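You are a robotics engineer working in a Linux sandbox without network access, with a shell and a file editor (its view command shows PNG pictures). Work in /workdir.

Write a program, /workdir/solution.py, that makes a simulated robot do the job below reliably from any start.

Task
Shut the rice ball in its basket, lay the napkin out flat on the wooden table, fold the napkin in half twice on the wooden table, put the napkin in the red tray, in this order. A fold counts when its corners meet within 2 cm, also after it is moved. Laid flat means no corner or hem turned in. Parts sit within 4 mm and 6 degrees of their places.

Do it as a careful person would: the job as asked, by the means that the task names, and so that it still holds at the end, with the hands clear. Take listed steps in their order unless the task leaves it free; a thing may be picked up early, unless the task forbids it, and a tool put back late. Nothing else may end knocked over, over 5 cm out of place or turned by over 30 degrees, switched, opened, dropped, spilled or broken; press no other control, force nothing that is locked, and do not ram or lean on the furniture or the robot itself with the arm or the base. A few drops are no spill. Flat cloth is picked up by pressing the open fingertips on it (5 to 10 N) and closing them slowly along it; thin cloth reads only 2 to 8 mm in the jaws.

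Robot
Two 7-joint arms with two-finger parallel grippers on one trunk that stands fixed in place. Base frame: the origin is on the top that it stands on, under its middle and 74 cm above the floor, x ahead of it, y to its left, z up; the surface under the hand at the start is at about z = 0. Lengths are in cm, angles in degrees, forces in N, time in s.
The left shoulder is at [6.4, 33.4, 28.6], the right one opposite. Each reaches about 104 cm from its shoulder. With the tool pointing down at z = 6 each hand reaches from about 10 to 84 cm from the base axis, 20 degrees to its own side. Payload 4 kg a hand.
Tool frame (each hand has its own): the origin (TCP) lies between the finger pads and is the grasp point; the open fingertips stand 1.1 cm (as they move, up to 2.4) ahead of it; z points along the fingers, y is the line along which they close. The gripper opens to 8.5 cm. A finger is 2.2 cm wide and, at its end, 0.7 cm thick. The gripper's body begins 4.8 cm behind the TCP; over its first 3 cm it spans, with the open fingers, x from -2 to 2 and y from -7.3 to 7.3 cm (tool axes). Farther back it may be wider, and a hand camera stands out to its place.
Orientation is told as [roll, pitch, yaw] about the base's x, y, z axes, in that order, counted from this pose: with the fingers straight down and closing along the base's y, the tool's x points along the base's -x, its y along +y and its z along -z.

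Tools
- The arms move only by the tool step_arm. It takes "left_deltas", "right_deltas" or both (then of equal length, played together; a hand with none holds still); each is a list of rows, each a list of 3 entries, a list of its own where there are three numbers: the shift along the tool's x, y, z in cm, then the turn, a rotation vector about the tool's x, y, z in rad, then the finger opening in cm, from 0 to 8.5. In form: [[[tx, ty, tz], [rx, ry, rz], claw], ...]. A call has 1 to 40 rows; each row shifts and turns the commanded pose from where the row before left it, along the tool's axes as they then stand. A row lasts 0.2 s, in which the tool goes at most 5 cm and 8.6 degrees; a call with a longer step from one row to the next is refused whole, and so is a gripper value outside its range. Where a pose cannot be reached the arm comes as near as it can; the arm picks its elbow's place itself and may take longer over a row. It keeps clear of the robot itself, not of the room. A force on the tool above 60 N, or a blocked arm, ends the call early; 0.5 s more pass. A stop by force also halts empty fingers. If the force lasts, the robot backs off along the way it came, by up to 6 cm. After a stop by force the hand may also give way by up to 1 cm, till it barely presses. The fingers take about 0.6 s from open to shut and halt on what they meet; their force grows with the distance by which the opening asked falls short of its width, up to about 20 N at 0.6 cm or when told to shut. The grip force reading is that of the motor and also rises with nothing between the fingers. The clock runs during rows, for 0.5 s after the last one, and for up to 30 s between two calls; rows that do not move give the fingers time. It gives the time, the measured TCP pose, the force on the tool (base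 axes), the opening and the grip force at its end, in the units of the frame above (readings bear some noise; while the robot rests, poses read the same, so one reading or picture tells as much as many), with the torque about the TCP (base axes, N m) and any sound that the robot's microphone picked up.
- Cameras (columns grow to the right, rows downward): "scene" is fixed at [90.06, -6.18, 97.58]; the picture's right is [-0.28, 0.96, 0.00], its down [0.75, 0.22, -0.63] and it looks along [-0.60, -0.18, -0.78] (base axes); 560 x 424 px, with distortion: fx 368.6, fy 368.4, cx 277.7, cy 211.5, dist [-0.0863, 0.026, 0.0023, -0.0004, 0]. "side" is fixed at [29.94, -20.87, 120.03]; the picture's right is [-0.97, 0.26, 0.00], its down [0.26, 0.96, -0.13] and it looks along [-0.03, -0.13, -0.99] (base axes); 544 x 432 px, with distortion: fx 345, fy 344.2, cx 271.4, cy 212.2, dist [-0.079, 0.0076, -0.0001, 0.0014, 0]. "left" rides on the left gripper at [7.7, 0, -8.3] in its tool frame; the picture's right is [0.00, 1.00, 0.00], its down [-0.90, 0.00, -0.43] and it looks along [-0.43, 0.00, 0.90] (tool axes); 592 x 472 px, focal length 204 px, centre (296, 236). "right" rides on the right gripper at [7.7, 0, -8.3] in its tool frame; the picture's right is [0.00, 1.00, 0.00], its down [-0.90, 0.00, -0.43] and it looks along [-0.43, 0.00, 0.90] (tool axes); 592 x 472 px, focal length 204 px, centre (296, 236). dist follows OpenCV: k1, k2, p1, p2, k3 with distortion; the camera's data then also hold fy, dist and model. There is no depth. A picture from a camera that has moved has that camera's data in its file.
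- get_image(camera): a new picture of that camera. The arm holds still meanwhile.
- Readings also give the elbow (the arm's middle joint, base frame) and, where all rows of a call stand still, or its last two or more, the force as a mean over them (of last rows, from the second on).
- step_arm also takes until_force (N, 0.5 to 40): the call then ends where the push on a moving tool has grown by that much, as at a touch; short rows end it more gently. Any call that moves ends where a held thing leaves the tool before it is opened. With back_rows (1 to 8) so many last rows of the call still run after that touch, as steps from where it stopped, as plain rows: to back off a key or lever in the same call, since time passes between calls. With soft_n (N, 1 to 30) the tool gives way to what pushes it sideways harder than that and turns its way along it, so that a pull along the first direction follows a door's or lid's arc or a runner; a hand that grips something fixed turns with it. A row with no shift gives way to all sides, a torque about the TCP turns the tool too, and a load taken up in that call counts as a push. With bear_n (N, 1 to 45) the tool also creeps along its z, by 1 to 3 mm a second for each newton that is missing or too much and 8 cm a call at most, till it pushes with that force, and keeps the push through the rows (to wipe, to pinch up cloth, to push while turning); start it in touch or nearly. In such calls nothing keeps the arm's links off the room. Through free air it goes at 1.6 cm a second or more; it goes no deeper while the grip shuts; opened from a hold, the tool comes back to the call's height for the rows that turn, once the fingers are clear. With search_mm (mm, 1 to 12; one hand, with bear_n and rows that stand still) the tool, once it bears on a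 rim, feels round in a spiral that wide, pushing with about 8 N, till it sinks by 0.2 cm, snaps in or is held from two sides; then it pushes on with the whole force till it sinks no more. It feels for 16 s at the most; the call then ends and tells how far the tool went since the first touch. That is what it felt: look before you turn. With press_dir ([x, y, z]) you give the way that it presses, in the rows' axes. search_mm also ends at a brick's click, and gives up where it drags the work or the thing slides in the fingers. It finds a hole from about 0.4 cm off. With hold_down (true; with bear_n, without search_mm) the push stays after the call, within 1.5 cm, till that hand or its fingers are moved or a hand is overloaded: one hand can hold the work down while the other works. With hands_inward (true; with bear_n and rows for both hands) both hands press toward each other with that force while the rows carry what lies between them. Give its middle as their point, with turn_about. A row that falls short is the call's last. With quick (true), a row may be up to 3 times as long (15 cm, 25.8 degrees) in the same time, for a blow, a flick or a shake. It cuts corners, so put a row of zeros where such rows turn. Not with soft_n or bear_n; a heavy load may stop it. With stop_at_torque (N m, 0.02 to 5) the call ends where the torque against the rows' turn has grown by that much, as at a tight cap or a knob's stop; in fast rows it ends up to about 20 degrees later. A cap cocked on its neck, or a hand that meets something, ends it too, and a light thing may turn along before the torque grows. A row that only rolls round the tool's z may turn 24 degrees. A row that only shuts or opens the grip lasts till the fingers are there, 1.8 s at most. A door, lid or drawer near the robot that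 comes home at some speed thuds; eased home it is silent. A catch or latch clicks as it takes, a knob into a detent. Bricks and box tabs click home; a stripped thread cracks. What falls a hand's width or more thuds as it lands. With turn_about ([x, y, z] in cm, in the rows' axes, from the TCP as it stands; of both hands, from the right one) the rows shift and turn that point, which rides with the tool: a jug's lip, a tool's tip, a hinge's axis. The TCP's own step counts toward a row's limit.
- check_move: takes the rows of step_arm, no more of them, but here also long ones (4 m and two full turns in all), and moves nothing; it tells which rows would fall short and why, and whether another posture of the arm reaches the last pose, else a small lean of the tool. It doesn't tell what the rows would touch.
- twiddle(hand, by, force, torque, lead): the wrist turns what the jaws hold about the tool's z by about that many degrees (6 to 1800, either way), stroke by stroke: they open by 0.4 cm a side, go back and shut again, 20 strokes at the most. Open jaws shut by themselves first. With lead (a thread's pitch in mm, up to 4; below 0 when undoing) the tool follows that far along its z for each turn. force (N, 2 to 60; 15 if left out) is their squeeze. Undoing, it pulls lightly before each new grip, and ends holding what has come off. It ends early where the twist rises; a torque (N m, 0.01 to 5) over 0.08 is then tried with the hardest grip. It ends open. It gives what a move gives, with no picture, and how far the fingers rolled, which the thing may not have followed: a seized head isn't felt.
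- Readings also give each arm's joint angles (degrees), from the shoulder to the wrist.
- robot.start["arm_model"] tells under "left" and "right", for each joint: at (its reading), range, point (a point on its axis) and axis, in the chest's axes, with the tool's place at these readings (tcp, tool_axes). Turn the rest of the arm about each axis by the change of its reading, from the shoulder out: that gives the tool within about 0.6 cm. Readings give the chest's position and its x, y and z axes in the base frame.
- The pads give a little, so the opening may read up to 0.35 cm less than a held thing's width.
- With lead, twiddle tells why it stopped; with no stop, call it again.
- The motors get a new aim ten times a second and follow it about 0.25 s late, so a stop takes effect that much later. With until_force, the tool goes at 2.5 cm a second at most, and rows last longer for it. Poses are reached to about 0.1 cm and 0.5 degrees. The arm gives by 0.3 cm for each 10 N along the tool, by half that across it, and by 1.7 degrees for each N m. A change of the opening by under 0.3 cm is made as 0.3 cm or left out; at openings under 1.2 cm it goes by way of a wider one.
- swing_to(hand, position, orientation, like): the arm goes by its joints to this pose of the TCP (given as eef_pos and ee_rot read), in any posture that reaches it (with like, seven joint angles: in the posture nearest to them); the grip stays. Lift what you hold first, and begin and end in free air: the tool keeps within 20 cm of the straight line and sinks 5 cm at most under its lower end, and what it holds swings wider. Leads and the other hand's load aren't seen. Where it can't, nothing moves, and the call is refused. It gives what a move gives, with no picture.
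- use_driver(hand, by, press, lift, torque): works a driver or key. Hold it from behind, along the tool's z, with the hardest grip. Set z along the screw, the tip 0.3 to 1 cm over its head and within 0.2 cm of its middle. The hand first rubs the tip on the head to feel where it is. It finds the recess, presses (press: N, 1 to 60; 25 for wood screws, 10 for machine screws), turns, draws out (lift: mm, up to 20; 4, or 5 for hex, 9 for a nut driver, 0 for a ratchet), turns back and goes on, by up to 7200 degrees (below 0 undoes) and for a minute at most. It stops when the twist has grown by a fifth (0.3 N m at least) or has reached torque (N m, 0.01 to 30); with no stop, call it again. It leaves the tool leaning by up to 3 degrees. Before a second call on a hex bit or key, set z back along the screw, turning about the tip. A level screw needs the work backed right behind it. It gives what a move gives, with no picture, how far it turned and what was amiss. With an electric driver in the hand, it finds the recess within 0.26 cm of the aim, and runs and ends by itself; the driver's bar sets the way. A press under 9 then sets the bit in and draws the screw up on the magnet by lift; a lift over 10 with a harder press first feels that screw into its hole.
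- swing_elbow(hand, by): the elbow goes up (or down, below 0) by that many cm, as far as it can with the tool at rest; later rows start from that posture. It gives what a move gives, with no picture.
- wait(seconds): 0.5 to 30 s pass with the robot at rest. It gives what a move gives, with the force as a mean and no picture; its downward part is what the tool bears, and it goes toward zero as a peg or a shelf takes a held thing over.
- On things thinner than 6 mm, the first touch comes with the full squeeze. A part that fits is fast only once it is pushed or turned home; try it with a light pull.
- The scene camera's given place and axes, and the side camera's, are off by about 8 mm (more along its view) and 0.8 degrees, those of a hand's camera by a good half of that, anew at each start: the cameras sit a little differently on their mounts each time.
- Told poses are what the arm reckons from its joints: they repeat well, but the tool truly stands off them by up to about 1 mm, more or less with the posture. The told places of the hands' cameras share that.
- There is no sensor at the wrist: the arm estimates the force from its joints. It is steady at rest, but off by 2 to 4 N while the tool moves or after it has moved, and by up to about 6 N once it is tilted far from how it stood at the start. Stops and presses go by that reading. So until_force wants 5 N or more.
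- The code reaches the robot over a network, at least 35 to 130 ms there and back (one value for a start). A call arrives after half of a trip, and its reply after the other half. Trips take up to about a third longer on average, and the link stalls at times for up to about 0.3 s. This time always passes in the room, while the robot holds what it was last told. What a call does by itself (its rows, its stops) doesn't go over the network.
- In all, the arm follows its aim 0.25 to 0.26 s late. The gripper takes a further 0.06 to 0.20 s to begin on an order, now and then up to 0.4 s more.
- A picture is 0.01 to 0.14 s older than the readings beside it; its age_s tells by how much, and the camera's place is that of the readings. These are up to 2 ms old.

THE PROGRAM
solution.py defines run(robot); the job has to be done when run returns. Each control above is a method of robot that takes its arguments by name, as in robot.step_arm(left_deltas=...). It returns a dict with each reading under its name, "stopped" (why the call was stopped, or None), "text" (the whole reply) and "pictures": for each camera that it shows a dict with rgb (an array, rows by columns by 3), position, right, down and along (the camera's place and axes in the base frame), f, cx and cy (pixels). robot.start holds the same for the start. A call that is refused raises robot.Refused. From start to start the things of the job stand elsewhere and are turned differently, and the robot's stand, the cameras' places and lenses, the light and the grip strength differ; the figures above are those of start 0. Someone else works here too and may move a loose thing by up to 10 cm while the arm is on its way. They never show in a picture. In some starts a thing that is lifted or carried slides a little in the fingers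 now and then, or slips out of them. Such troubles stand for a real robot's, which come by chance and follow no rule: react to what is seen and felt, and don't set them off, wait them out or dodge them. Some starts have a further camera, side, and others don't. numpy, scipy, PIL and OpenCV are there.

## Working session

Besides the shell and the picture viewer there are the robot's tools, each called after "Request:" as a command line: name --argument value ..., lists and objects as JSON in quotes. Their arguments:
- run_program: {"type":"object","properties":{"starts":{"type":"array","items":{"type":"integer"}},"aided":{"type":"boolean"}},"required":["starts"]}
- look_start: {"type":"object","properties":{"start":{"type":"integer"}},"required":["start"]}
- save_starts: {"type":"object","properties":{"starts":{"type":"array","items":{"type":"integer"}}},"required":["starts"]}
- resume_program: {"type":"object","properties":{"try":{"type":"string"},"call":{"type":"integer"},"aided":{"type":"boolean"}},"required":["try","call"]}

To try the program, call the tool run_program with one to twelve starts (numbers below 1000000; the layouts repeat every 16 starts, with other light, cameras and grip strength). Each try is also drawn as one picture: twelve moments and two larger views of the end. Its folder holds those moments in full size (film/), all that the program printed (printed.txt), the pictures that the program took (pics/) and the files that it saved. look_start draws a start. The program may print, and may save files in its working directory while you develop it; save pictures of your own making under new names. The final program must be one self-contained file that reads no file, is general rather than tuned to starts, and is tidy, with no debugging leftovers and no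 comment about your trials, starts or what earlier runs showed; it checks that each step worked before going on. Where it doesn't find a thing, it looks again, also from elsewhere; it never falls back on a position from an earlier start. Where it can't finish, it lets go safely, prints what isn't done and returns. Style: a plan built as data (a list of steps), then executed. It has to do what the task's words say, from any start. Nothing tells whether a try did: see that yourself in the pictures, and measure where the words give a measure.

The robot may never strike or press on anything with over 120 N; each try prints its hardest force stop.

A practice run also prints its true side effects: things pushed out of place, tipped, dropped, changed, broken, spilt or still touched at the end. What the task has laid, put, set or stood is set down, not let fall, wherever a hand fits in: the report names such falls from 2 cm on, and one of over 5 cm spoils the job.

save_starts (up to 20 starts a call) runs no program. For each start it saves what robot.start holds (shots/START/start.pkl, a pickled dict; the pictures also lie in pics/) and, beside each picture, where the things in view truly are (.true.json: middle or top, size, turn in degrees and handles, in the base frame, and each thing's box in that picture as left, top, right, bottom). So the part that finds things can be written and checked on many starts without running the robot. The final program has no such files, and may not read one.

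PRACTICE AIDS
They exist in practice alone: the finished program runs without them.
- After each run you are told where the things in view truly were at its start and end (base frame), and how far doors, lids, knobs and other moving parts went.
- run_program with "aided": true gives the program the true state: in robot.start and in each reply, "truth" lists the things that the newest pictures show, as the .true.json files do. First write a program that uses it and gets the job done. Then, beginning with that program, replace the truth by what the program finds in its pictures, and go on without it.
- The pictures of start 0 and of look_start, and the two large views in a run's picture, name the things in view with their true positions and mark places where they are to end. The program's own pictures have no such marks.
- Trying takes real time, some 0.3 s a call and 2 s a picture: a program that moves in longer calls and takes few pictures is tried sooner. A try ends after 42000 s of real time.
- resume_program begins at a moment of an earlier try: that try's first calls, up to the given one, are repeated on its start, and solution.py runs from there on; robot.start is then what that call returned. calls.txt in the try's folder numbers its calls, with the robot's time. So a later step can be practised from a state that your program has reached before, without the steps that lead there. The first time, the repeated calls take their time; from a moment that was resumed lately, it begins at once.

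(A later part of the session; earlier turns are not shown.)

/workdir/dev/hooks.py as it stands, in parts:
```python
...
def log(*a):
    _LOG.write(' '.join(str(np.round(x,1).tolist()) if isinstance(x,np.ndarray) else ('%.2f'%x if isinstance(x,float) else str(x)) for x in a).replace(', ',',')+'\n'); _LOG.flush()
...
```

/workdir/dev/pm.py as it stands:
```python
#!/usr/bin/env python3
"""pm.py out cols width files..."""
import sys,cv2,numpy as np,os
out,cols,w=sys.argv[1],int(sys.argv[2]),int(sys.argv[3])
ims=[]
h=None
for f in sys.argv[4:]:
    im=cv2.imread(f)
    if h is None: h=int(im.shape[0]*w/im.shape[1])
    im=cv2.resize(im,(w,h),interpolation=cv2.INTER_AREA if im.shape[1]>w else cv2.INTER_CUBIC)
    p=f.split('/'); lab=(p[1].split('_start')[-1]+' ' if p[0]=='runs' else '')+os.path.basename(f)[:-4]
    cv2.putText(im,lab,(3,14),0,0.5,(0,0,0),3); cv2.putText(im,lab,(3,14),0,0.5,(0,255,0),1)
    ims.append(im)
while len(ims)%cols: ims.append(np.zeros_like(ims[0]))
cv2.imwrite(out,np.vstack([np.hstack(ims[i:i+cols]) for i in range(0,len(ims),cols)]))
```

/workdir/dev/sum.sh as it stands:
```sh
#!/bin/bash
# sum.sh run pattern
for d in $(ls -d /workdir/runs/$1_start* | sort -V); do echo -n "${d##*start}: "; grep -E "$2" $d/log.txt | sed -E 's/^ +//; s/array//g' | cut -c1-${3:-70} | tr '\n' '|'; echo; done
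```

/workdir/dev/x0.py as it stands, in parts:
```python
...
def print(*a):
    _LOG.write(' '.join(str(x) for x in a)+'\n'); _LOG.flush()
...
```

View /workdir/v/a.png

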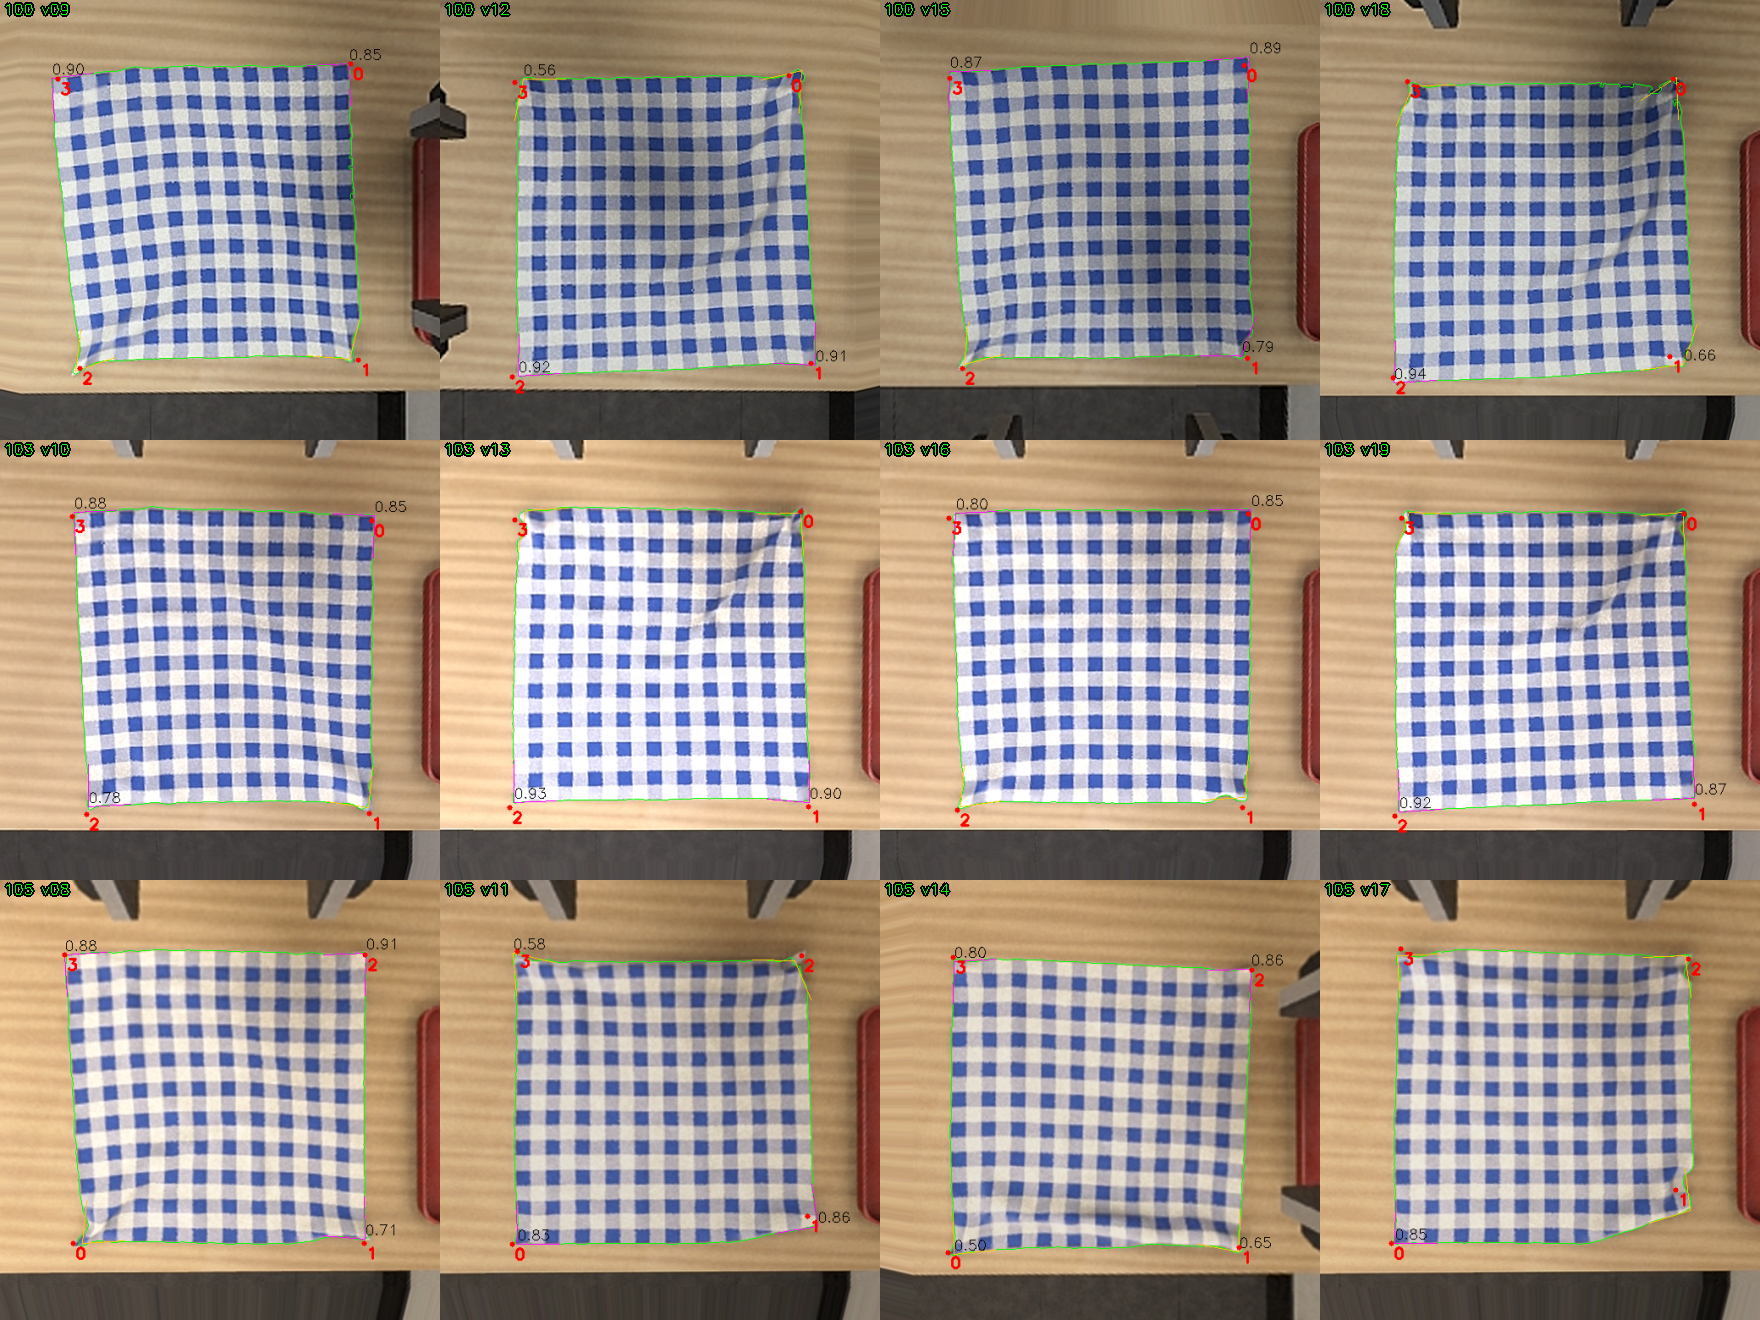

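```bash
cd /workdir && dev/sum.sh 042 "GRIP|IN z|BALL share" 100; for s in 101 103; do echo == $s; awk '/BALL share/{f=1} f{print} /STEP put_ball/{exit}' runs/042_start$s/log.txt | cut -c1-170; done
```

```text
100: BALL share 0.69 foot 1.00 [50.7,-67.6,3.2] 0|GRIP 4.70 4.96 6.90|IN z 9.57 stopped in row 15 (right hand): the force on the tool changed by as much as was asked; the|
101: BALL share 0.00 foot 0.00 [44.7,-42.6,2.2] 0|GRIP 5.00 5.15 7.40|IN z 9.48 stopped in row 16 (right hand): the force on the tool changed by as much as was asked; the|
102: BALL share 0.24 foot 0.00 [45.7,-91.1,2.7] 17|GRIP 4.85 5.25 9.40|IN z 9.47 stopped in row 16 (right hand): the force on the tool changed by as much as was asked; the|
103: BALL share 0.51 foot 1.00 [43.5,-64.8,3.2] 0|GRIP 4.40 4.61 7.60|IN z 9.20 stopped in row 16 (right hand): the force on the tool changed by as much as was asked; the|
104: BALL share 0.46 foot 0.87 [48.7,-63.7,3.2] 0|GRIP 4.85 5.20 8.00|IN z 9.48 stopped in row 16 (right hand): the force on the tool changed by as much as was asked; the|
105: BALL share 0.36 foot 0.48 [34.3,-62.6,2.8] 21|GRIP 4.85 5.16 10.20|IN z 9.47 stopped in row 16 (right hand): the force on the tool changed by as much as was asked; the|
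106: BALL share 0.26 foot 0.10 [38.7,-68.2,2.3] 2|GRIP 4.85 5.21 8.00|IN z 9.47 stopped in row 16 (right hand): the force on the tool changed by as much as was asked; the|
107: BALL share 0.22 foot 0.00 [46.4,-71.5,2.2] 0|GRIP 5.00 5.20 7.20|IN z 9.47 stopped in row 16 (right hand): the force on the tool changed by as much as was asked; the|
108: BALL share 0.36 foot 0.48 [38.7,-60.2,2.9] 23|GRIP 4.85 5.24 7.90|IN z 9.49 stopped in row 16 (right hand): the force on the tool changed by as much as was asked; the|
109: BALL share 0.00 foot 0.00 [35.6,-70.7,2.2] 0|GRIP 4.70 4.91 6.70|IN z 9.51 stopped in row 15 (right hand): the force on the tool changed by as much as was asked; the|
110: BALL share 0.03 foot 0.00 [39.0,-59.2,2.2] 0|GRIP 4.85 5.12 7.70|IN z 9.47 stopped in row 15 (right hand): the force on the tool changed by as much as was asked; the|
111: BALL share 0.36 foot 0.48 [34.5,-63.5,3.2] 0|GRIP 4.85 5.08 11.30|IN z 9.49 stopped in row 15 (right hand): the force on the tool changed by as much as was asked; the|
== 101
   BALL share 0.00 foot 0.00 [44.7,-42.6,2.2] 0
#17 t=22.1 step_ R [44.8,-42.6,15.0] [0,0,90] g7.51/0 F[2,2,-1] el[22,-37,67] j7=-75 
#18 pic right
#19 t=27.1 step_ R [44.8,-42.6,4.5] [0,0,90] g7.51/0 F[2,2,0] el[30,-39,63] j7=-76 
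#20 t=28.4 step_ R [44.8,-42.6,4.6] [0,0,90] g5.36/1 F[1,1,1] el[30,-39,63] j7=-76 
#21 t=29.8 step_ R [44.8,-42.6,4.6] [0,0,90] g5.28/3 F[1,1,2] el[30,-39,63] j7=-76 
#22 t=31.6 step_ R [44.8,-42.6,4.6] [0,0,90] g5.15/7 F[0,2,2] el[30,-39,63] j7=-76 
#23 t=32.7 wait 
   GRIP 5.00 5.15 7.40
#24 t=34.5 step_ R [44.7,-42.6,15.5] [0,0,90] g5.15/7 F[2,2,-2] el[22,-37,67] j7=-75 
#25 t=35.9 step_ R [50.1,-44.3,18.6] [0,0,90] g5.15/7 F[1,3,-1] el[24,-38,66] j7=-75 
#26 pic right
   SEEN basket [-0.0,0.2]
#27 t=37.9 step_ R [50.1,-52.0,15.6] [0,0,90] g5.15/7 F[0,3,-2] el[26,-42,64] j7=-66 
#28 t=41.6 step_ R [50.3,-52.0,9.5] [0,0,90] g5.04/20 F[1,1,0] el[29,-43,62] j7=-66 !! stopped in row 16 (right hand): the force on the tool changed by as much as was ask
   IN z 9.48 stopped in row 16 (right hand): the force on the tool changed by as much as was asked; the commanded pose now lies on the row's line,as far along as the tool
#29 t=42.5 step_ R [50.2,-52.0,9.7] [0,0,90] g4.99/0 F[1,3,-1] el[29,-43,62] j7=-66 !! stopped in row 1 (right hand): the held thing left the tool; the commanded pose is 
#30 t=43.6 step_ R [50.3,-52.0,9.7] [0,0,90] g5.51/0 F[1,3,-1] el[29,-43,62] j7=-66 
#31 t=45.2 step_ R [50.0,-52.0,15.5] [0,0,90] g5.51/0 F[1,2,-2] el[26,-42,64] j7=-65 
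#32 t=46.2 step_ R [50.0,-52.0,15.5] [0,0,90] g7.51/0 F[1,3,-2] el[26,-42,64] j7=-65 
#33 t=47.6 step_ R [50.1,-44.2,18.8] [0,0,90] g7.51/0 F[2,1,1] el[24,-38,66] j7=-74 
#34 pic right
   SEEN basket [-0.4,-0.5]
STEP put_ball_in_basket True t=48 call 34
== 103
   BALL share 0.51 foot 1.00 [43.5,-64.8,3.2] 0
#21 t=29.5 step_ R [43.7,-64.6,15.0] [0,0,120] g7.51/0 F[-1,2,1] el[22,-51,63] j7=-26 
#22 pic right
#23 t=34.0 step_ R [43.7,-64.6,5.6] [0,0,120] g7.51/0 F[0,1,2] el[25,-54,60] j7=-28 
#24 t=35.6 step_ R [43.6,-64.6,5.6] [0,0,120] g5.37/1 F[-1,0,2] el[25,-54,60] j7=-28 
#25 t=37.3 step_ R [43.7,-64.5,5.6] [0,0,120] g5.25/0 F[0,0,2] el[25,-54,60] j7=-28 !! stopped in row 3 (right hand): the held thing left the tool; the commanded pose is 
#26 t=38.7 step_ R [43.7,-64.5,5.6] [0,0,120] g5.08/0 F[0,0,2] el[25,-54,60] j7=-28 
#27 t=40.8 step_ R [43.7,-64.5,5.6] [0,0,120] g4.84/0 F[-1,1,2] el[25,-54,60] j7=-28 !! stopped in row 3 (right hand): the held thing left the tool; the commanded pose is
#28 t=42.2 step_ R [43.7,-64.6,5.6] [0,0,120] g4.81/1 F[-1,1,2] el[25,-54,60] j7=-28 
#29 t=43.8 step_ R [43.7,-64.6,5.6] [0,0,120] g4.64/6 F[-1,1,3] el[25,-54,60] j7=-28 
#30 t=45.7 step_ R [43.7,-64.6,5.6] [0,0,120] g4.61/7 F[-1,1,3] el[25,-54,60] j7=-28 
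#31 t=46.8 wait 
   GRIP 4.40 4.61 7.60
#32 t=48.6 step_ R [43.6,-64.6,15.5] [0,0,120] g4.61/7 F[-1,1,-1] el[21,-50,64] j7=-26 
#33 t=50.6 step_ R [43.1,-43.5,18.6] [0,0,120] g4.61/6 F[-1,1,1] el[18,-40,68] j7=-50 
#34 pic right
   SEEN basket [-0.4,2.4]
#35 t=52.3 step_ R [46.9,-50.2,15.5] [0,0,120] g4.61/7 F[-1,1,0] el[23,-44,66] j7=-44 
#36 t=56.2 step_ R [46.8,-50.0,9.2] [0,0,120] g4.52/16 F[-1,1,1] el[26,-46,63] j7=-46 !! stopped in row 16 (right hand): the force on the tool changed by as much as was a
   IN z 9.20 stopped in row 16 (right hand): the force on the tool changed by as much as was asked; the commanded pose now lies on the row's line,as far along as the tool
#37 t=57.2 step_ R [46.8,-50.0,9.6] [0,0,120] g4.41/0 F[-2,1,2] el[26,-45,64] j7=-46 !! stopped in row 1 (right hand): the held thing left the tool; the commanded pose is
#38 t=58.4 step_ R [46.8,-50.0,9.6] [0,0,120] g4.93/0 F[-2,1,2] el[26,-45,64] j7=-46 
#39 t=60.0 step_ R [46.9,-50.1,15.5] [0,0,120] g4.93/0 F[-1,1,1] el[23,-44,66] j7=-44 
#40 t=61.2 step_ R [46.9,-50.1,15.5] [0,0,120] g7.51/0 F[-1,1,1] el[23,-44,66] j7=-44 
#41 t=62.6 step_ R [43.0,-43.3,18.8] [0,0,120] g7.51/0 F[0,1,1] el[18,-40,68] j7=-50 
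#42 pic right
   SEEN basket [-0.8,2.3]
STEP put_ball_in_basket True t=63 call 42
```

```bash
cd /workdir && grep -h "!!" runs/042_start*/log.txt | sed -E 's/.*!! //; s/[0-9]+(\.[0-9]+)?/N/g' | cut -c1-110 | sort | uniq -c | sort -rn | head -20; cat runs/042_start101/printed.txt | tail -12
```

```text
    125 stops so far: N,the hardest at N N
     98 hardest press of base,trunk or arm so far: N N / stops so far: N
     33 stopped in row N (right hand): the force on the tool changed by as much as was asked; the commanded pose now l
     14 right hand out of reach,approached as far as the arm can: row N
     11 stopped in row N (left hand): the force on the tool changed by as much as was asked; the commanded pose now li
      7 stopped in row N (right hand): the held thing left the tool; the commanded pose is now the measured one
      4 right hand out of reach,approached as far as the arm can: row N (row N: joint N at its end (N is at the should
      2 the right upper arm leant on something,up to N N / hardest press of base,trunk or arm so far: N N / stops so f
      1 the right tool went since the first touch: [N,N,-N]
      1 the right tool went since the first touch: [-N,N,-N]
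      1 stops so far: N,the hardest at N N / stopped in row N (right hand): the force on the tool passed its limit at 
      1 stops so far: N,the hardest at N N / stopped in row N (right hand): the force on the tool changed by as much a
      1 stops so far: N,the hardest at N N / stopped in row N (left hand): the force on the tool changed by as much as
      1 right hand out of reach,approached as far as the arm can: row N / stops so far: N,the hardest at N N
      1 left hand out of reach,approached as far as the arm can: row N (row N: the arm would meet the other arm; short
      1 hardest press of base,trunk or arm so far: N N / stops so far: N / stopped in row N (right hand): the force on
Not done (dev: enough layings): lay the napkin out flat; fold the napkin in half; fold the napkin in half again; put the napkin in the tray; slide the tray back.
```

```bash
cd /workdir && sed -n 1,30p src/32_things_view.py; for d in runs/042_start*; do grep -B1 -A3 "IN z" $d/log.txt | grep "^#" | sed -E 's/.*R \[[^,]*,[^,]*,([^]]*)\] \[[^]]*\] (g[^ ]*) F(\[[^]]*\]).*/\1 \2 \3/' | tr '\n' '|'; echo; done; grep -n -B3 -A1 -E "leant|passed its limit|meet the other" runs/042_start*/log.txt | cut -c6-330
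```

```text
# ---------------------------------------------------------------- seeing the table and what stands on it

BALL_RADIUS, BALL_MIDDLE = 2.65, 2.2
BASKET_RIM, BASKET_FLOOR = 8.0, 3.4
LID_RADIUS, LID_TOP, KNOB_RADIUS, KNOB_TOP = 4.7, 3.8, 1.1, 6.0
LID_SEAT = 4.6           # height of the lid's lower edge when it sits on the basket
BOARD = 1.0              # thickness of the board that things may stand on
TRAY, TRAY_RIM, TRAY_FLOOR = 25.0, 2.0, 0.4
TABLE_LENGTH = 139.0


class Tray(namedtuple("Tray", "middle turn")):
    """Where the tray stands and how it is turned."""

    def covers(self, places, margin=0.0):
        sides = np.array([toward(self.turn), toward(self.turn + 90.0)])
        return abs((places - self.middle) @ sides.T).max(-1) < TRAY / 2 + margin

    def rim_pose(self, z):
        """The pose that has the middle of its right-hand rim between the jaws."""
        return pose(self.middle - toward(self.turn + 90.0) * (TRAY / 2 - 0.2), z, self.turn + 180.0)


class Table(namedtuple("Table", "front left")):
    """The x of the table's front edge and the y of its left end."""

    @property
    def right(self):
9.6 g4.92/7 [1,0,-1]|9.9 g4.92/7 [1,1,-2]|9.9 g5.40/0 [0,0,-1]|15.5 g5.40/0 [1,-1,-2]|
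9.5 g5.04/20 [1,1,0]|9.7 g4.99/0 [1,3,-1]|9.7 g5.51/0 [1,3,-1]|15.5 g5.51/0 [1,2,-2]|
9.5 g5.05/18 [0,1,1]|9.7 g5.13/7 [-1,-1,-2]|9.7 g5.57/0 [-2,0,-2]|15.5 g5.60/0 [0,0,-1]|
9.2 g4.52/16 [-1,1,1]|9.6 g4.41/0 [-2,1,2]|9.6 g4.93/0 [-2,1,2]|15.5 g4.93/0 [-1,1,1]|
9.5 g5.08/17 [-1,2,0]|9.6 g5.20/7 [-1,0,-2]|9.9 g5.80/1 [0,0,3]|15.4 g5.75/0 [0,0,0]|
9.5 g5.16/11 [-1,0,1]|9.7 g5.16/11 [1,-1,1]|9.9 g5.72/0 [1,-1,5]|15.3 g5.72/0 [-1,1,0]|
9.5 g5.21/8 [1,1,2]|9.8 g5.21/8 [1,0,-1]|9.8 g5.76/0 [1,0,2]|15.4 g5.76/0 [0,3,-1]|
9.5 g5.20/7 [2,0,1]|9.7 g5.20/7 [0,1,-1]|9.9 g5.75/0 [0,1,3]|15.4 g5.75/0 [0,1,2]|
9.5 g5.24/8 [-1,1,1]|9.7 g5.24/7 [-1,1,0]|9.9 g5.76/0 [0,0,4]|15.4 g5.76/0 [0,0,1]|
9.5 g4.91/6 [1,0,1]|9.8 g4.91/6 [1,0,0]|9.8 g5.47/0 [2,0,0]|15.5 g5.47/0 [1,-1,0]|
9.5 g5.04/18 [1,0,4]|9.8 g5.12/6 [0,0,0]|9.9 g5.68/0 [0,0,3]|15.4 g5.68/0 [0,0,1]|
9.5 g5.11/12 [-1,0,2]|9.7 g5.08/11 [0,-1,0]|9.7 g5.65/0 [-1,0,1]|15.6 g5.65/0 [0,0,0]|
042_start107/log.txt-44-#32 t=49.8 step_ R [43.2,-51.9,9.5] [0,0,13] g5.20/7 F[2,0,1] el[27,-40,65] j7=-131 !! stopped in row 16 (right hand): the force on the tool changed by as much as was asked; the commanded pose now lies on the row's line,as far along as the tool got
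042_start107/log.txt-45-   IN z 9.47 stopped in row 16 (right hand): the force on the tool changed by as much as was asked; the commanded pose now lies on the row's line,as far along as the tool got 7.30
042_start107/log.txt-46-#33 t=50.5 step_ R [43.2,-51.8,9.7] [0,0,13] g5.20/7 F[0,1,-1] el[26,-40,65] j7=-131 
042_start107/log.txt:47:#34 t=51.5 step_ R [43.2,-51.8,9.9] [0,0,13] g5.75/0 F[0,1,3] el[26,-40,65] j7=-131 !! stops so far: 1,the hardest at 60 N / stopped in row 1 (right hand): the force on the tool passed its limit at 60 N (the readings are from after the stop); the commanded pose is now the measured one
042_start107/log.txt-48-#35 t=53.0 step_ R [43.1,-51.8,15.4] [0,0,13] g5.75/0 F[0,1,2] el[23,-39,67] j7=-132 !! stops so far: 1,the hardest at 60 N

042_start107/log.txt-211-#139 t=256.2 step_ L [12.7,-19.4,2.9] [0,0,180] g0.24/6 F[1,1,1] el[8,2,57] j7=-74 R [43.8,-19.5,2.8] [0,0,179] g0.20/7 F[2,1,1] el[30,-22,62] j7=-10 !! stops so far: 1,the hardest at 60 N
042_start107/log.txt-212-   NAP laid [[11.0,-3.5,0.1],[10.7,-3.1,0.7],[46.3,-3.2,0.1],[46.1,-3.4,0.1]] 0.49 top 1.80
042_start107/log.txt-213-#140 t=257.4 step_ L [12.6,-19.4,2.9] [0,0,-180] g1.53/0 F[2,0,1] el[7,2,57] j7=-74 R [43.8,-19.5,2.8] [0,0,180] g1.53/0 F[2,1,1] el[30,-22,62] j7=-10 !! stops so far: 1,the hardest at 60 N
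042_start107/log.txt:214:#141 t=259.4 step_ L [12.6,-22.4,13.2] [0,0,-180] g2.52/0 F[1,0,0] el[7,4,59] j7=-77 R [43.8,-22.5,14.1] [0,0,180] g2.52/0 F[0,1,1] el[22,-27,67] j7=-9 !! left hand out of reach,approached as far as the arm can: row 7 (row 7: the arm would meet the other arm; short by 1.0 cm and 0.0 degrees) / stops
042_start107/log.txt-215-#142 t=262.9 step_ L [36.9,27.2,24.0] [0,0,-180] g2.52/0 F[0,-1,2] el[10,31,70] j7=-6 R [21.6,-10.4,33.2] [0,5,180] g2.52/0 F[-2,0,1] el[3,-37,70] j7=-59 !! stops so far: 1,the hardest at 60 N

042_start109/log.txt-101-#74 pic right
042_start109/log.txt-102-   NAP v04 [[20.6,-71.5,0.1],[27.1,-75.1,1.2],[15.2,-84.8,0.1],[4.3,-62.5,0.1]] 0.33 top 5.30
042_start109/log.txt-103-   Q [4.2,-71.5] blue 0
042_start109/log.txt:104:#75 t=119.4 step_ R [4.2,-71.9,11.2] [2,-2,172] g5.04/0 F[1,-1,1] el[-17,-54,56] j7=28 !! the right upper arm leant on something,up to 89 N / hardest press of base,trunk or arm so far: 88 N / stops so far: 1 / stopped in row 13 (right hand): the arm was blocked (upper arm on something outside); the 
042_start109/log.txt:105:#76 t=122.1 step_ R [4.0,-72.0,4.2] [1,-2,173] g5.04/0 F[1,0,2] el[-17,-58,54] j7=24 !! the right upper arm leant on something,up to 80 N / hardest press of base,trunk or arm so far: 88 N / stops so far: 2 / stopped in row 6 (right hand): the arm was blocked (upper arm on something outside); the com
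042_start109/log.txt-106-#77 t=123.7 step_ R [4.0,-72.0,3.2] [1,-2,173] g5.04/0 F[0,0,2] el[-17,-59,53] j7=22 !! hardest press of base,trunk or arm so far: 88 N / stops so far: 2
```

```bash
cd /workdir && grep -n "out of reach" runs/042_start*/log.txt | cut -c15-260
```

```text
101/log.txt:125:#88 t=143.7 swing R [20.8,-18.5,32.5] [0,0,-162] g0.21/43 F[1,2,0] el[-5,-35,69] j7=-14 !! right hand out of reach,approached as far as the arm can: row 1
102/log.txt:152:#105 t=184.5 swing R [12.7,-20.5,38.0] [0,0,135] g0.23/22 F[0,-1,0] el[-4,-47,67] j7=-103 !! right hand out of reach,approached as far as the arm can: row 1
102/log.txt:205:#135 t=250.0 step_ R [54.8,-13.2,46.1] [0,0,-178] g0.23/21 F[-2,2,-1] el[28,-23,63] j7=-17 !! right hand out of reach,approached as far as the arm can: row 11 (row 11: joint 6 at its end (1 is at the shoulder); short by 0.7 cm and
104/log.txt:150:#104 t=182.7 swing R [12.5,-16.9,37.9] [0,0,135] g0.20/18 F[-1,0,-1] el[-6,-42,68] j7=-98 !! right hand out of reach,approached as far as the arm can: row 1
105/log.txt:126:#89 t=140.7 swing R [51.3,-16.9,32.5] [0,0,-175] g0.20/32 F[-2,0,2] el[25,-34,66] j7=-26 !! right hand out of reach,approached as far as the arm can: row 1
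105/log.txt:150:#104 t=170.6 swing R [12.8,-17.0,37.9] [0,0,135] g0.16/32 F[1,1,1] el[-4,-43,68] j7=-100 !! right hand out of reach,approached as far as the arm can: row 1
106/log.txt:108:#78 t=135.3 swing R [32.5,3.6,46.7] [0,0,-180] g0.25/22 F[1,0,0] el[20,-23,67] j7=-63 !! right hand out of reach,approached as far as the arm can: row 1
106/log.txt:127:#90 t=159.9 swing R [20.6,-20.4,32.4] [0,0,-177] g0.25/22 F[2,0,0] el[-8,-33,68] j7=-20 !! right hand out of reach,approached as far as the arm can: row 1
106/log.txt:165:#112 t=197.9 swing R [13.2,-20.6,38.0] [0,0,135] g0.21/22 F[1,1,1] el[-7,-45,67] j7=-94 !! right hand out of reach,approached as far as the arm can: row 1
106/log.txt:187:#125 t=230.6 step_ R [52.3,-14.7,48.2] [0,0,179] g0.21/22 F[0,1,-1] el[27,-25,65] j7=-22 !! right hand out of reach,approached as far as the arm can: row 12 (row 12: joint 6 at its end (1 is at the shoulder); short by 1.7 cm and 0
106/log.txt:257:#166 t=313.4 swing R [13.2,-20.5,38.1] [0,0,-45] g1.04/21 F[1,2,0] el[-9,-43,67] j7=91 !! right hand out of reach,approached as far as the arm can: row 1
107/log.txt:152:#105 t=190.0 swing R [8.0,-20.5,38.0] [0,0,135] g0.17/34 F[0,0,1] el[-8,-47,66] j7=-103 !! right hand out of reach,approached as far as the arm can: row 1 / stops so far: 1,the hardest at 60 N
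107/log.txt:214:#141 t=259.4 step_ L [12.6,-22.4,13.2] [0,0,-180] g2.52/0 F[1,0,0] el[7,4,59] j7=-77 R [43.8,-22.5,14.1] [0,0,180] g2.52/0 F[0,1,1] el[22,-27,67] j7=-9 !! left hand out of reach,approached as far as the arm can: row 7 (row 7: the 
108/log.txt:132:#93 t=176.1 swing R [51.2,-21.0,32.5] [0,0,-173] g0.24/3 F[1,0,1] el[22,-34,67] j7=-15 !! right hand out of reach,approached as far as the arm can: row 1
108/log.txt:181:#120 t=221.3 swing R [37.8,0.9,10.5] [0,0,-129] g0.00/25 F[1,0,0] el[25,-18,63] j7=-2 !! right hand out of reach,approached as far as the arm can: row 1
109/log.txt:195:#133 t=246.5 step_ R [42.8,1.0,48.0] [0,0,-148] g0.20/44 F[1,-1,0] el[23,-18,64] j7=-11 !! right hand out of reach,approached as far as the arm can: row 12 (row 12: joint 6 at its end (1 is at the shoulder); short by 1.9 cm and 1.
110/log.txt:177:#121 t=206.3 swing R [20.1,-16.8,32.4] [0,0,-170] g0.19/35 F[1,1,2] el[-7,-32,69] j7=-19 !! right hand out of reach,approached as far as the arm can: row 1
110/log.txt:208:#140 t=243.8 step_ R [51.6,4.6,40.2] [0,0,-174] g0.24/33 F[2,1,1] el[32,-14,56] j7=-36 !! right hand out of reach,approached as far as the arm can: row 10 (row 10: joint 6 at its end (1 is at the shoulder); short by 2.2 cm and 0.0
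110/log.txt:253:#169 t=308.4 swing R [20.2,-15.9,32.5] [0,0,-153] g0.29/35 F[1,1,2] el[-5,-34,69] j7=-8 !! right hand out of reach,approached as far as the arm can: row 1
111/log.txt:129:#91 t=153.9 swing R [20.4,-19.3,32.4] [0,0,163] g0.22/41 F[-1,-1,3] el[-4,-38,69] j7=-54 !! right hand out of reach,approached as far as the arm can: row 1
```

```bash
cd /workdir && sed -n 92,122p runs/042_start109/log.txt | cut -c1-150; echo; for d in runs/042_start*; do echo -n "${d##*start}: "; grep -oE "R \[[^]]*\] \[[^]]*\] g[^ ]* F\[[^]]*\] el\[[^]]*\]" $d/log.txt | sed -E 's/.*el\[([^,]*),.*/\1/' | sort -n | head -3 | tr '\n' ' '; echo -n " L: "; grep -oE "L \[[^]]*\] \[[^]]*\] g[^ ]* F\[[^]]*\] el\[[^]]*\]" $d/log.txt | sed -E 's/.*el\[([^,]*),.*/\1/' | sort -n | head -3 | tr '\n' ' '; echo -n " Ly: "; grep -oE "L \[[^]]*\] \[[^]]*\] g[^ ]* F\[[^]]*\] el\[[^]]*\]" $d/log.txt | sed -E 's/.*el\[[^,]*,([^,]*),.*/\1/' | sort -rn | head -3 | tr '\n' ' '; echo; done
```

```text
#68 pic right
   NAP v01 [[20.6,-71.5,0.1],[27.1,-75.1,1.2],[15.2,-84.8,0.1],[4.3,-62.5,0.1]] 0.33 top 5.30
#69 t=106.1 step_ L [37.0,27.0,24.0] [0,0,180] g2.48/0 F[1,-2,2] el[10,34,70] j7=-13 R [42.8,-58.9,27.0] [0,5,90] g5.04/0 F[1,2,1] el[20,-38,68] j7=-5
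#70 pic right
   NAP v02 [[20.6,-71.5,0.1],[27.1,-75.1,1.2],[15.2,-84.8,0.1],[4.3,-62.5,0.1]] 0.33 top 5.30
#71 t=110.3 step_ L [37.0,27.0,24.0] [0,0,180] g2.48/0 F[1,-2,1] el[10,34,70] j7=-13 R [35.6,3.2,34.2] [0,5,90] g5.04/0 F[2,-1,1] el[18,-20,67] j7=-14
#72 pic right
   NAP v03 [[20.6,-71.5,0.1],[27.1,-75.1,1.2],[15.2,-84.8,0.1],[4.3,-62.5,0.1]] 0.33 top 5.30
#73 t=115.1 step_ L [37.0,27.0,23.9] [0,0,-180] g2.48/0 F[0,-1,1] el[11,34,70] j7=-13 R [17.9,-66.9,27.0] [0,5,90] g5.04/0 F[2,2,1] el[-1,-42,69] j7=-
#74 pic right
   NAP v04 [[20.6,-71.5,0.1],[27.1,-75.1,1.2],[15.2,-84.8,0.1],[4.3,-62.5,0.1]] 0.33 top 5.30
   Q [4.2,-71.5] blue 0
#75 t=119.4 step_ R [4.2,-71.9,11.2] [2,-2,172] g5.04/0 F[1,-1,1] el[-17,-54,56] j7=28 !! the right upper arm leant on something,up to 89 N / hardest 
#76 t=122.1 step_ R [4.0,-72.0,4.2] [1,-2,173] g5.04/0 F[1,0,2] el[-17,-58,54] j7=24 !! the right upper arm leant on something,up to 80 N / hardest pr
#77 t=123.7 step_ R [4.0,-72.0,3.2] [1,-2,173] g5.04/0 F[0,0,2] el[-17,-59,53] j7=22 !! hardest press of base,trunk or arm so far: 88 N / stops so far
#78 t=126.4 step_ R [4.0,-72.0,2.6] [1,-2,173] g0.00/33 F[-1,2,10] el[-17,-59,52] j7=22 !! hardest press of base,trunk or arm so far: 88 N / stops so 
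#79 t=127.2 step_ R [4.0,-72.0,2.6] [1,-2,173] g0.00/34 F[-1,2,10] el[-17,-59,52] j7=22 !! hardest press of base,trunk or arm so far: 88 N / stops so 
#80 t=128.4 step_ R [4.0,-72.0,2.6] [1,-2,173] g0.00/34 F[-1,0,2] el[-17,-59,52] j7=22 !! hardest press of base,trunk or arm so far: 88 N / stops so f
   PINCH [0.0] bias [2.0]
   NAP pinched [[20.6,-71.5,0.1],[27.1,-75.1,1.2],[15.2,-84.8,0.1],[3.6,-63.0,0.1]] 0.33 top 5.30
#81 t=130.4 step_ R [4.0,-72.0,2.6] [1,-2,173] g5.00/0 F[0,0,2] el[-17,-59,52] j7=22 !! hardest press of base,trunk or arm so far: 88 N / stops so far
#82 t=132.1 step_ R [4.0,-72.0,11.7] [1,-2,172] g5.00/0 F[0,0,0] el[-17,-54,57] j7=32 !! hardest press of base,trunk or arm so far: 88 N / stops so fa
#83 t=132.9 step_ L [37.0,27.0,24.1] [0,0,180] g2.48/0 F[1,0,1] el[11,34,70] j7=-13 !! hardest press of base,trunk or arm so far: 88 N / stops so far:
#84 t=139.5 swing R [7.4,-73.1,27.1] [0,5,180] g5.00/0 F[-1,2,3] el[6,-44,69] j7=94 !! hardest press of base,trunk or arm so far: 88 N / stops so far:
#85 t=140.4 step_ R [7.5,-73.1,27.1] [0,5,-180] g5.00/0 F[0,1,2] el[6,-44,69] j7=95 !! hardest press of base,trunk or arm so far: 88 N / stops so far:
#86 pic right
   NAP v05 [[20.6,-71.5,0.1],[27.1,-75.1,1.2],[15.2,-84.8,0.1],[3.6,-63.0,0.1]] 0.33 top 5.30
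   FLAT? area 0.343 marks 3 spread False off [-21.8,-70.1] 0.33
STEP lay_out False t=140 call 86
   Q [3.8,-71.8] blue 0
#87 t=142.5 step_ R [3.8,-71.8,8.4] [0,0,174] g5.00/0 F[0,0,2] el[5,-54,65] j7=91 !! hardest press of base,trunk or arm so far: 88 N / stops so far: 2

100: -8 -7 -4  L: 2 3 5  Ly: 38 36 35 
101: -9 -7 -7  L: 2 2 4  Ly: 36 35 35 
102: -16 -11 -8  L: 4 4 5  Ly: 36 36 35 
103: -4 -3 -2  L: 1 2 4  Ly: 38 36 35 
104: -14 -8 -6  L: 2 2 4  Ly: 36 36 35 
105: -12 -6 -4  L: 2 2 5  Ly: 36 35 35 
106: -16 -14 -10  L: 4 4 4  Ly: 35 35 35 
107: -12 -10 -8  L: -1 0 4  Ly: 36 36 35 
108: -16 -8 -6  L: 2 2 2  Ly: 37 37 34 
109: -17 -17 -17  L: 1 2 2  Ly: 35 35 34 
110: -11 -9 -9  L: 1 2 4  Ly: 36 35 35 
111: -11 -7 -5  L: 2 2 2  Ly: 35 35 34 
```

```bash
cd /workdir && ls runs/042_start109/film runs/042_start109/pics | head -30; python3 dev/pm.py v/a.png 2 700 shots/13/pics/*scene*.png start0/pics/000_scene.png
```

```text
runs/042_start109/film:
00_0s.png
01_16s.png
02_40s.png
03_60s.png
04_87s.png
05_106s.png
06_140s.png
07_167s.png
08_214s.png
09_254s.png
10_319s.png
11_375s.png

runs/042_start109/pics:
000_left.json
000_left.png
000_right.json
000_right.png
000_scene.json
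000_scene.png
000_side.json
000_side.png
002_left.json
002_left.png
004_left.json
004_left.png
007_right.json
007_right.png
009_right.json
```

View /workdir/v/a.png

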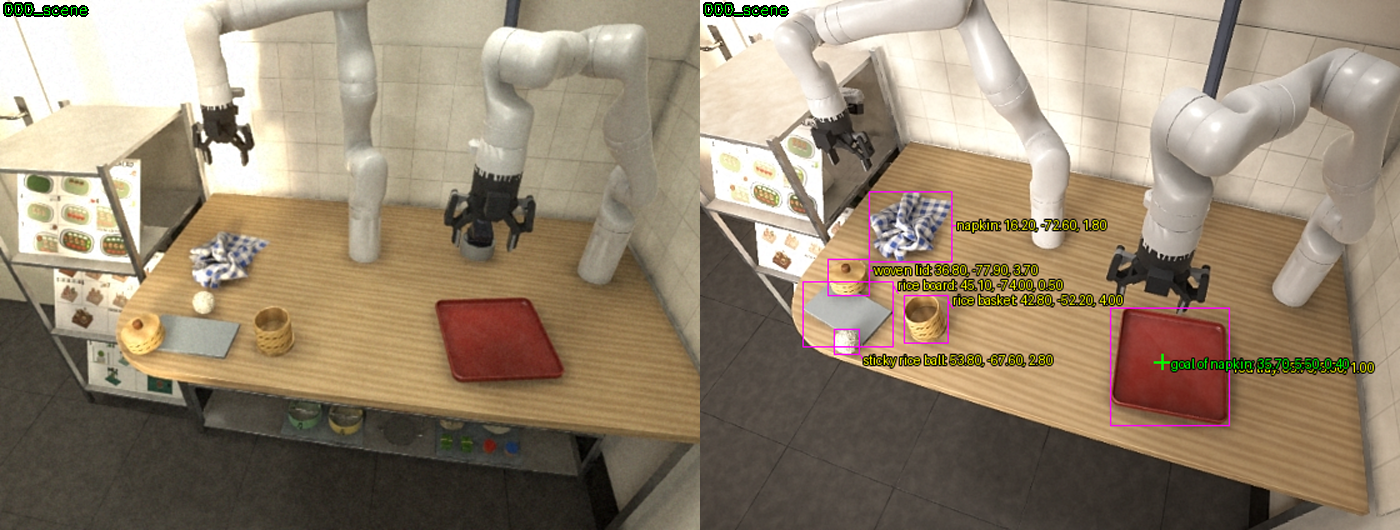

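```bash
cd /workdir && cat > dev/t11.py <<'EOF'
import re,glob,numpy as np
def wrap(a,p=360.): return (a+p/2)%p-p/2
B={'R':np.array([6.4,-33.4]),'L':np.array([6.4,33.4])}
X=[];Y=[];info=[]
for f in sorted(glob.glob('runs/042_start*/log.txt')):
    last={}
    for l in open(f):
        if not l.startswith('#'): continue
        kind=l.split()[2] if len(l.split())>2 else ''
        for h,p,r,el,j7 in re.findall(r'([LR]) \[([^]]*)\] \[([^]]*)\] g\S* F\[[^]]*\] el\[([^]]*)\] j7=(\S+)',l):
            p,r,el=[np.array(eval(x),float) for x in (p,r,el)]
            d=p[:2]-B[h]; b=np.degrees(np.arctan2(d[1],d[0])); u=d/np.linalg.norm(d); e=el[:2]-B[h]
            sag=u[0]*e[1]-u[1]*e[0]
            rel=(r[2]-b)%360
            cur=(b,rel,sag,np.linalg.norm(d),p[2],abs(r[0])+abs(r[1]))
            if h in last and kind=='step_' and max(cur[5],last[h][5])<8:
                a=last[h]; db=wrap(b-a[0]); dyaw=rel-a[1]+db
                if abs(db)+abs(dyaw)>20 and abs(dyaw)<170: X.append([db,dyaw,a[2]]); Y.append(sag-a[2]); info.append((f[14:17],l[:5],h,round(a[3]),round(cur[3]),round(cur[4])))
            if el[0]<-10: print(f[14:17],l[:5],kind,h,p,r,el,'sag %.0f'%sag)
            last[h]=cur
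X,Y=np.array(X),np.array(Y); c=np.linalg.lstsq(X,Y,rcond=None)[0]; print(len(Y),c,np.std(Y),np.std(Y-X@c))
EOF
python3 dev/t11.py
```

```text
102 #104  step_ R [ 12.6 -20.5  38. ] [  0.   0. 135.] [-16. -33.  64.] sag 20
102 #184  step_ R [ 22.3 -29.2  34. ] [  0.   5. 180.] [-11. -35.  67.] sag 3
104 #103  step_ R [ 12.4 -16.9  37.9] [  0.   0. 135.] [-14. -33.  65.] sag 19
105 #103  step_ R [ 12.8 -17.   37.9] [  0.   0. 135.] [-12. -36.  66.] sag 16
106 #111  step_ R [ 13.2 -20.6  38. ] [  0.   0. 135.] [-14. -35.  65.] sag 17
106 #165  step_ R [ 13.1 -20.5  38.1] [  0.   0. -45.] [-16. -31.  64.] sag 21
107 #104  step_ R [  8.  -20.5  38.1] [  0.   0. 135.] [-12. -45.  65.] sag 17
108 #72 t step_ R [ 11.  -73.7  27.2] [   0.    5. -180.] [-16. -54.  58.] sag -25
109 #75 t step_ R [  4.2 -71.9  11.2] [  2.  -2. 172.] [-17. -54.  56.] sag -22
109 #76 t step_ R [  4.  -72.    4.2] [  1.  -2. 173.] [-17. -58.  54.] sag -22
109 #77 t step_ R [  4.  -72.    3.2] [  1.  -2. 173.] [-17. -59.  53.] sag -22
109 #78 t step_ R [  4.  -72.    2.6] [  1.  -2. 173.] [-17. -59.  52.] sag -22
109 #79 t step_ R [  4.  -72.    2.6] [  1.  -2. 173.] [-17. -59.  52.] sag -22
109 #80 t step_ R [  4.  -72.    2.6] [  1.  -2. 173.] [-17. -59.  52.] sag -22
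109 #81 t step_ R [  4.  -72.    2.6] [  1.  -2. 173.] [-17. -59.  52.] sag -22
109 #82 t step_ R [  4.  -72.   11.7] [  1.  -2. 172.] [-17. -54.  57.] sag -22
110 #149  step_ R [ 22.2 -27.4  34.1] [  0.   5. 180.] [-11. -34.  67.] sag 6
111 #90 t step_ R [ 20.4 -19.3  32.4] [  0.   0. 164.] [-11. -17.  64.] sag 24
520 [ 0.00082034 -0.03358929 -0.76860242] 5.684942534909421 4.6189669136998965
```

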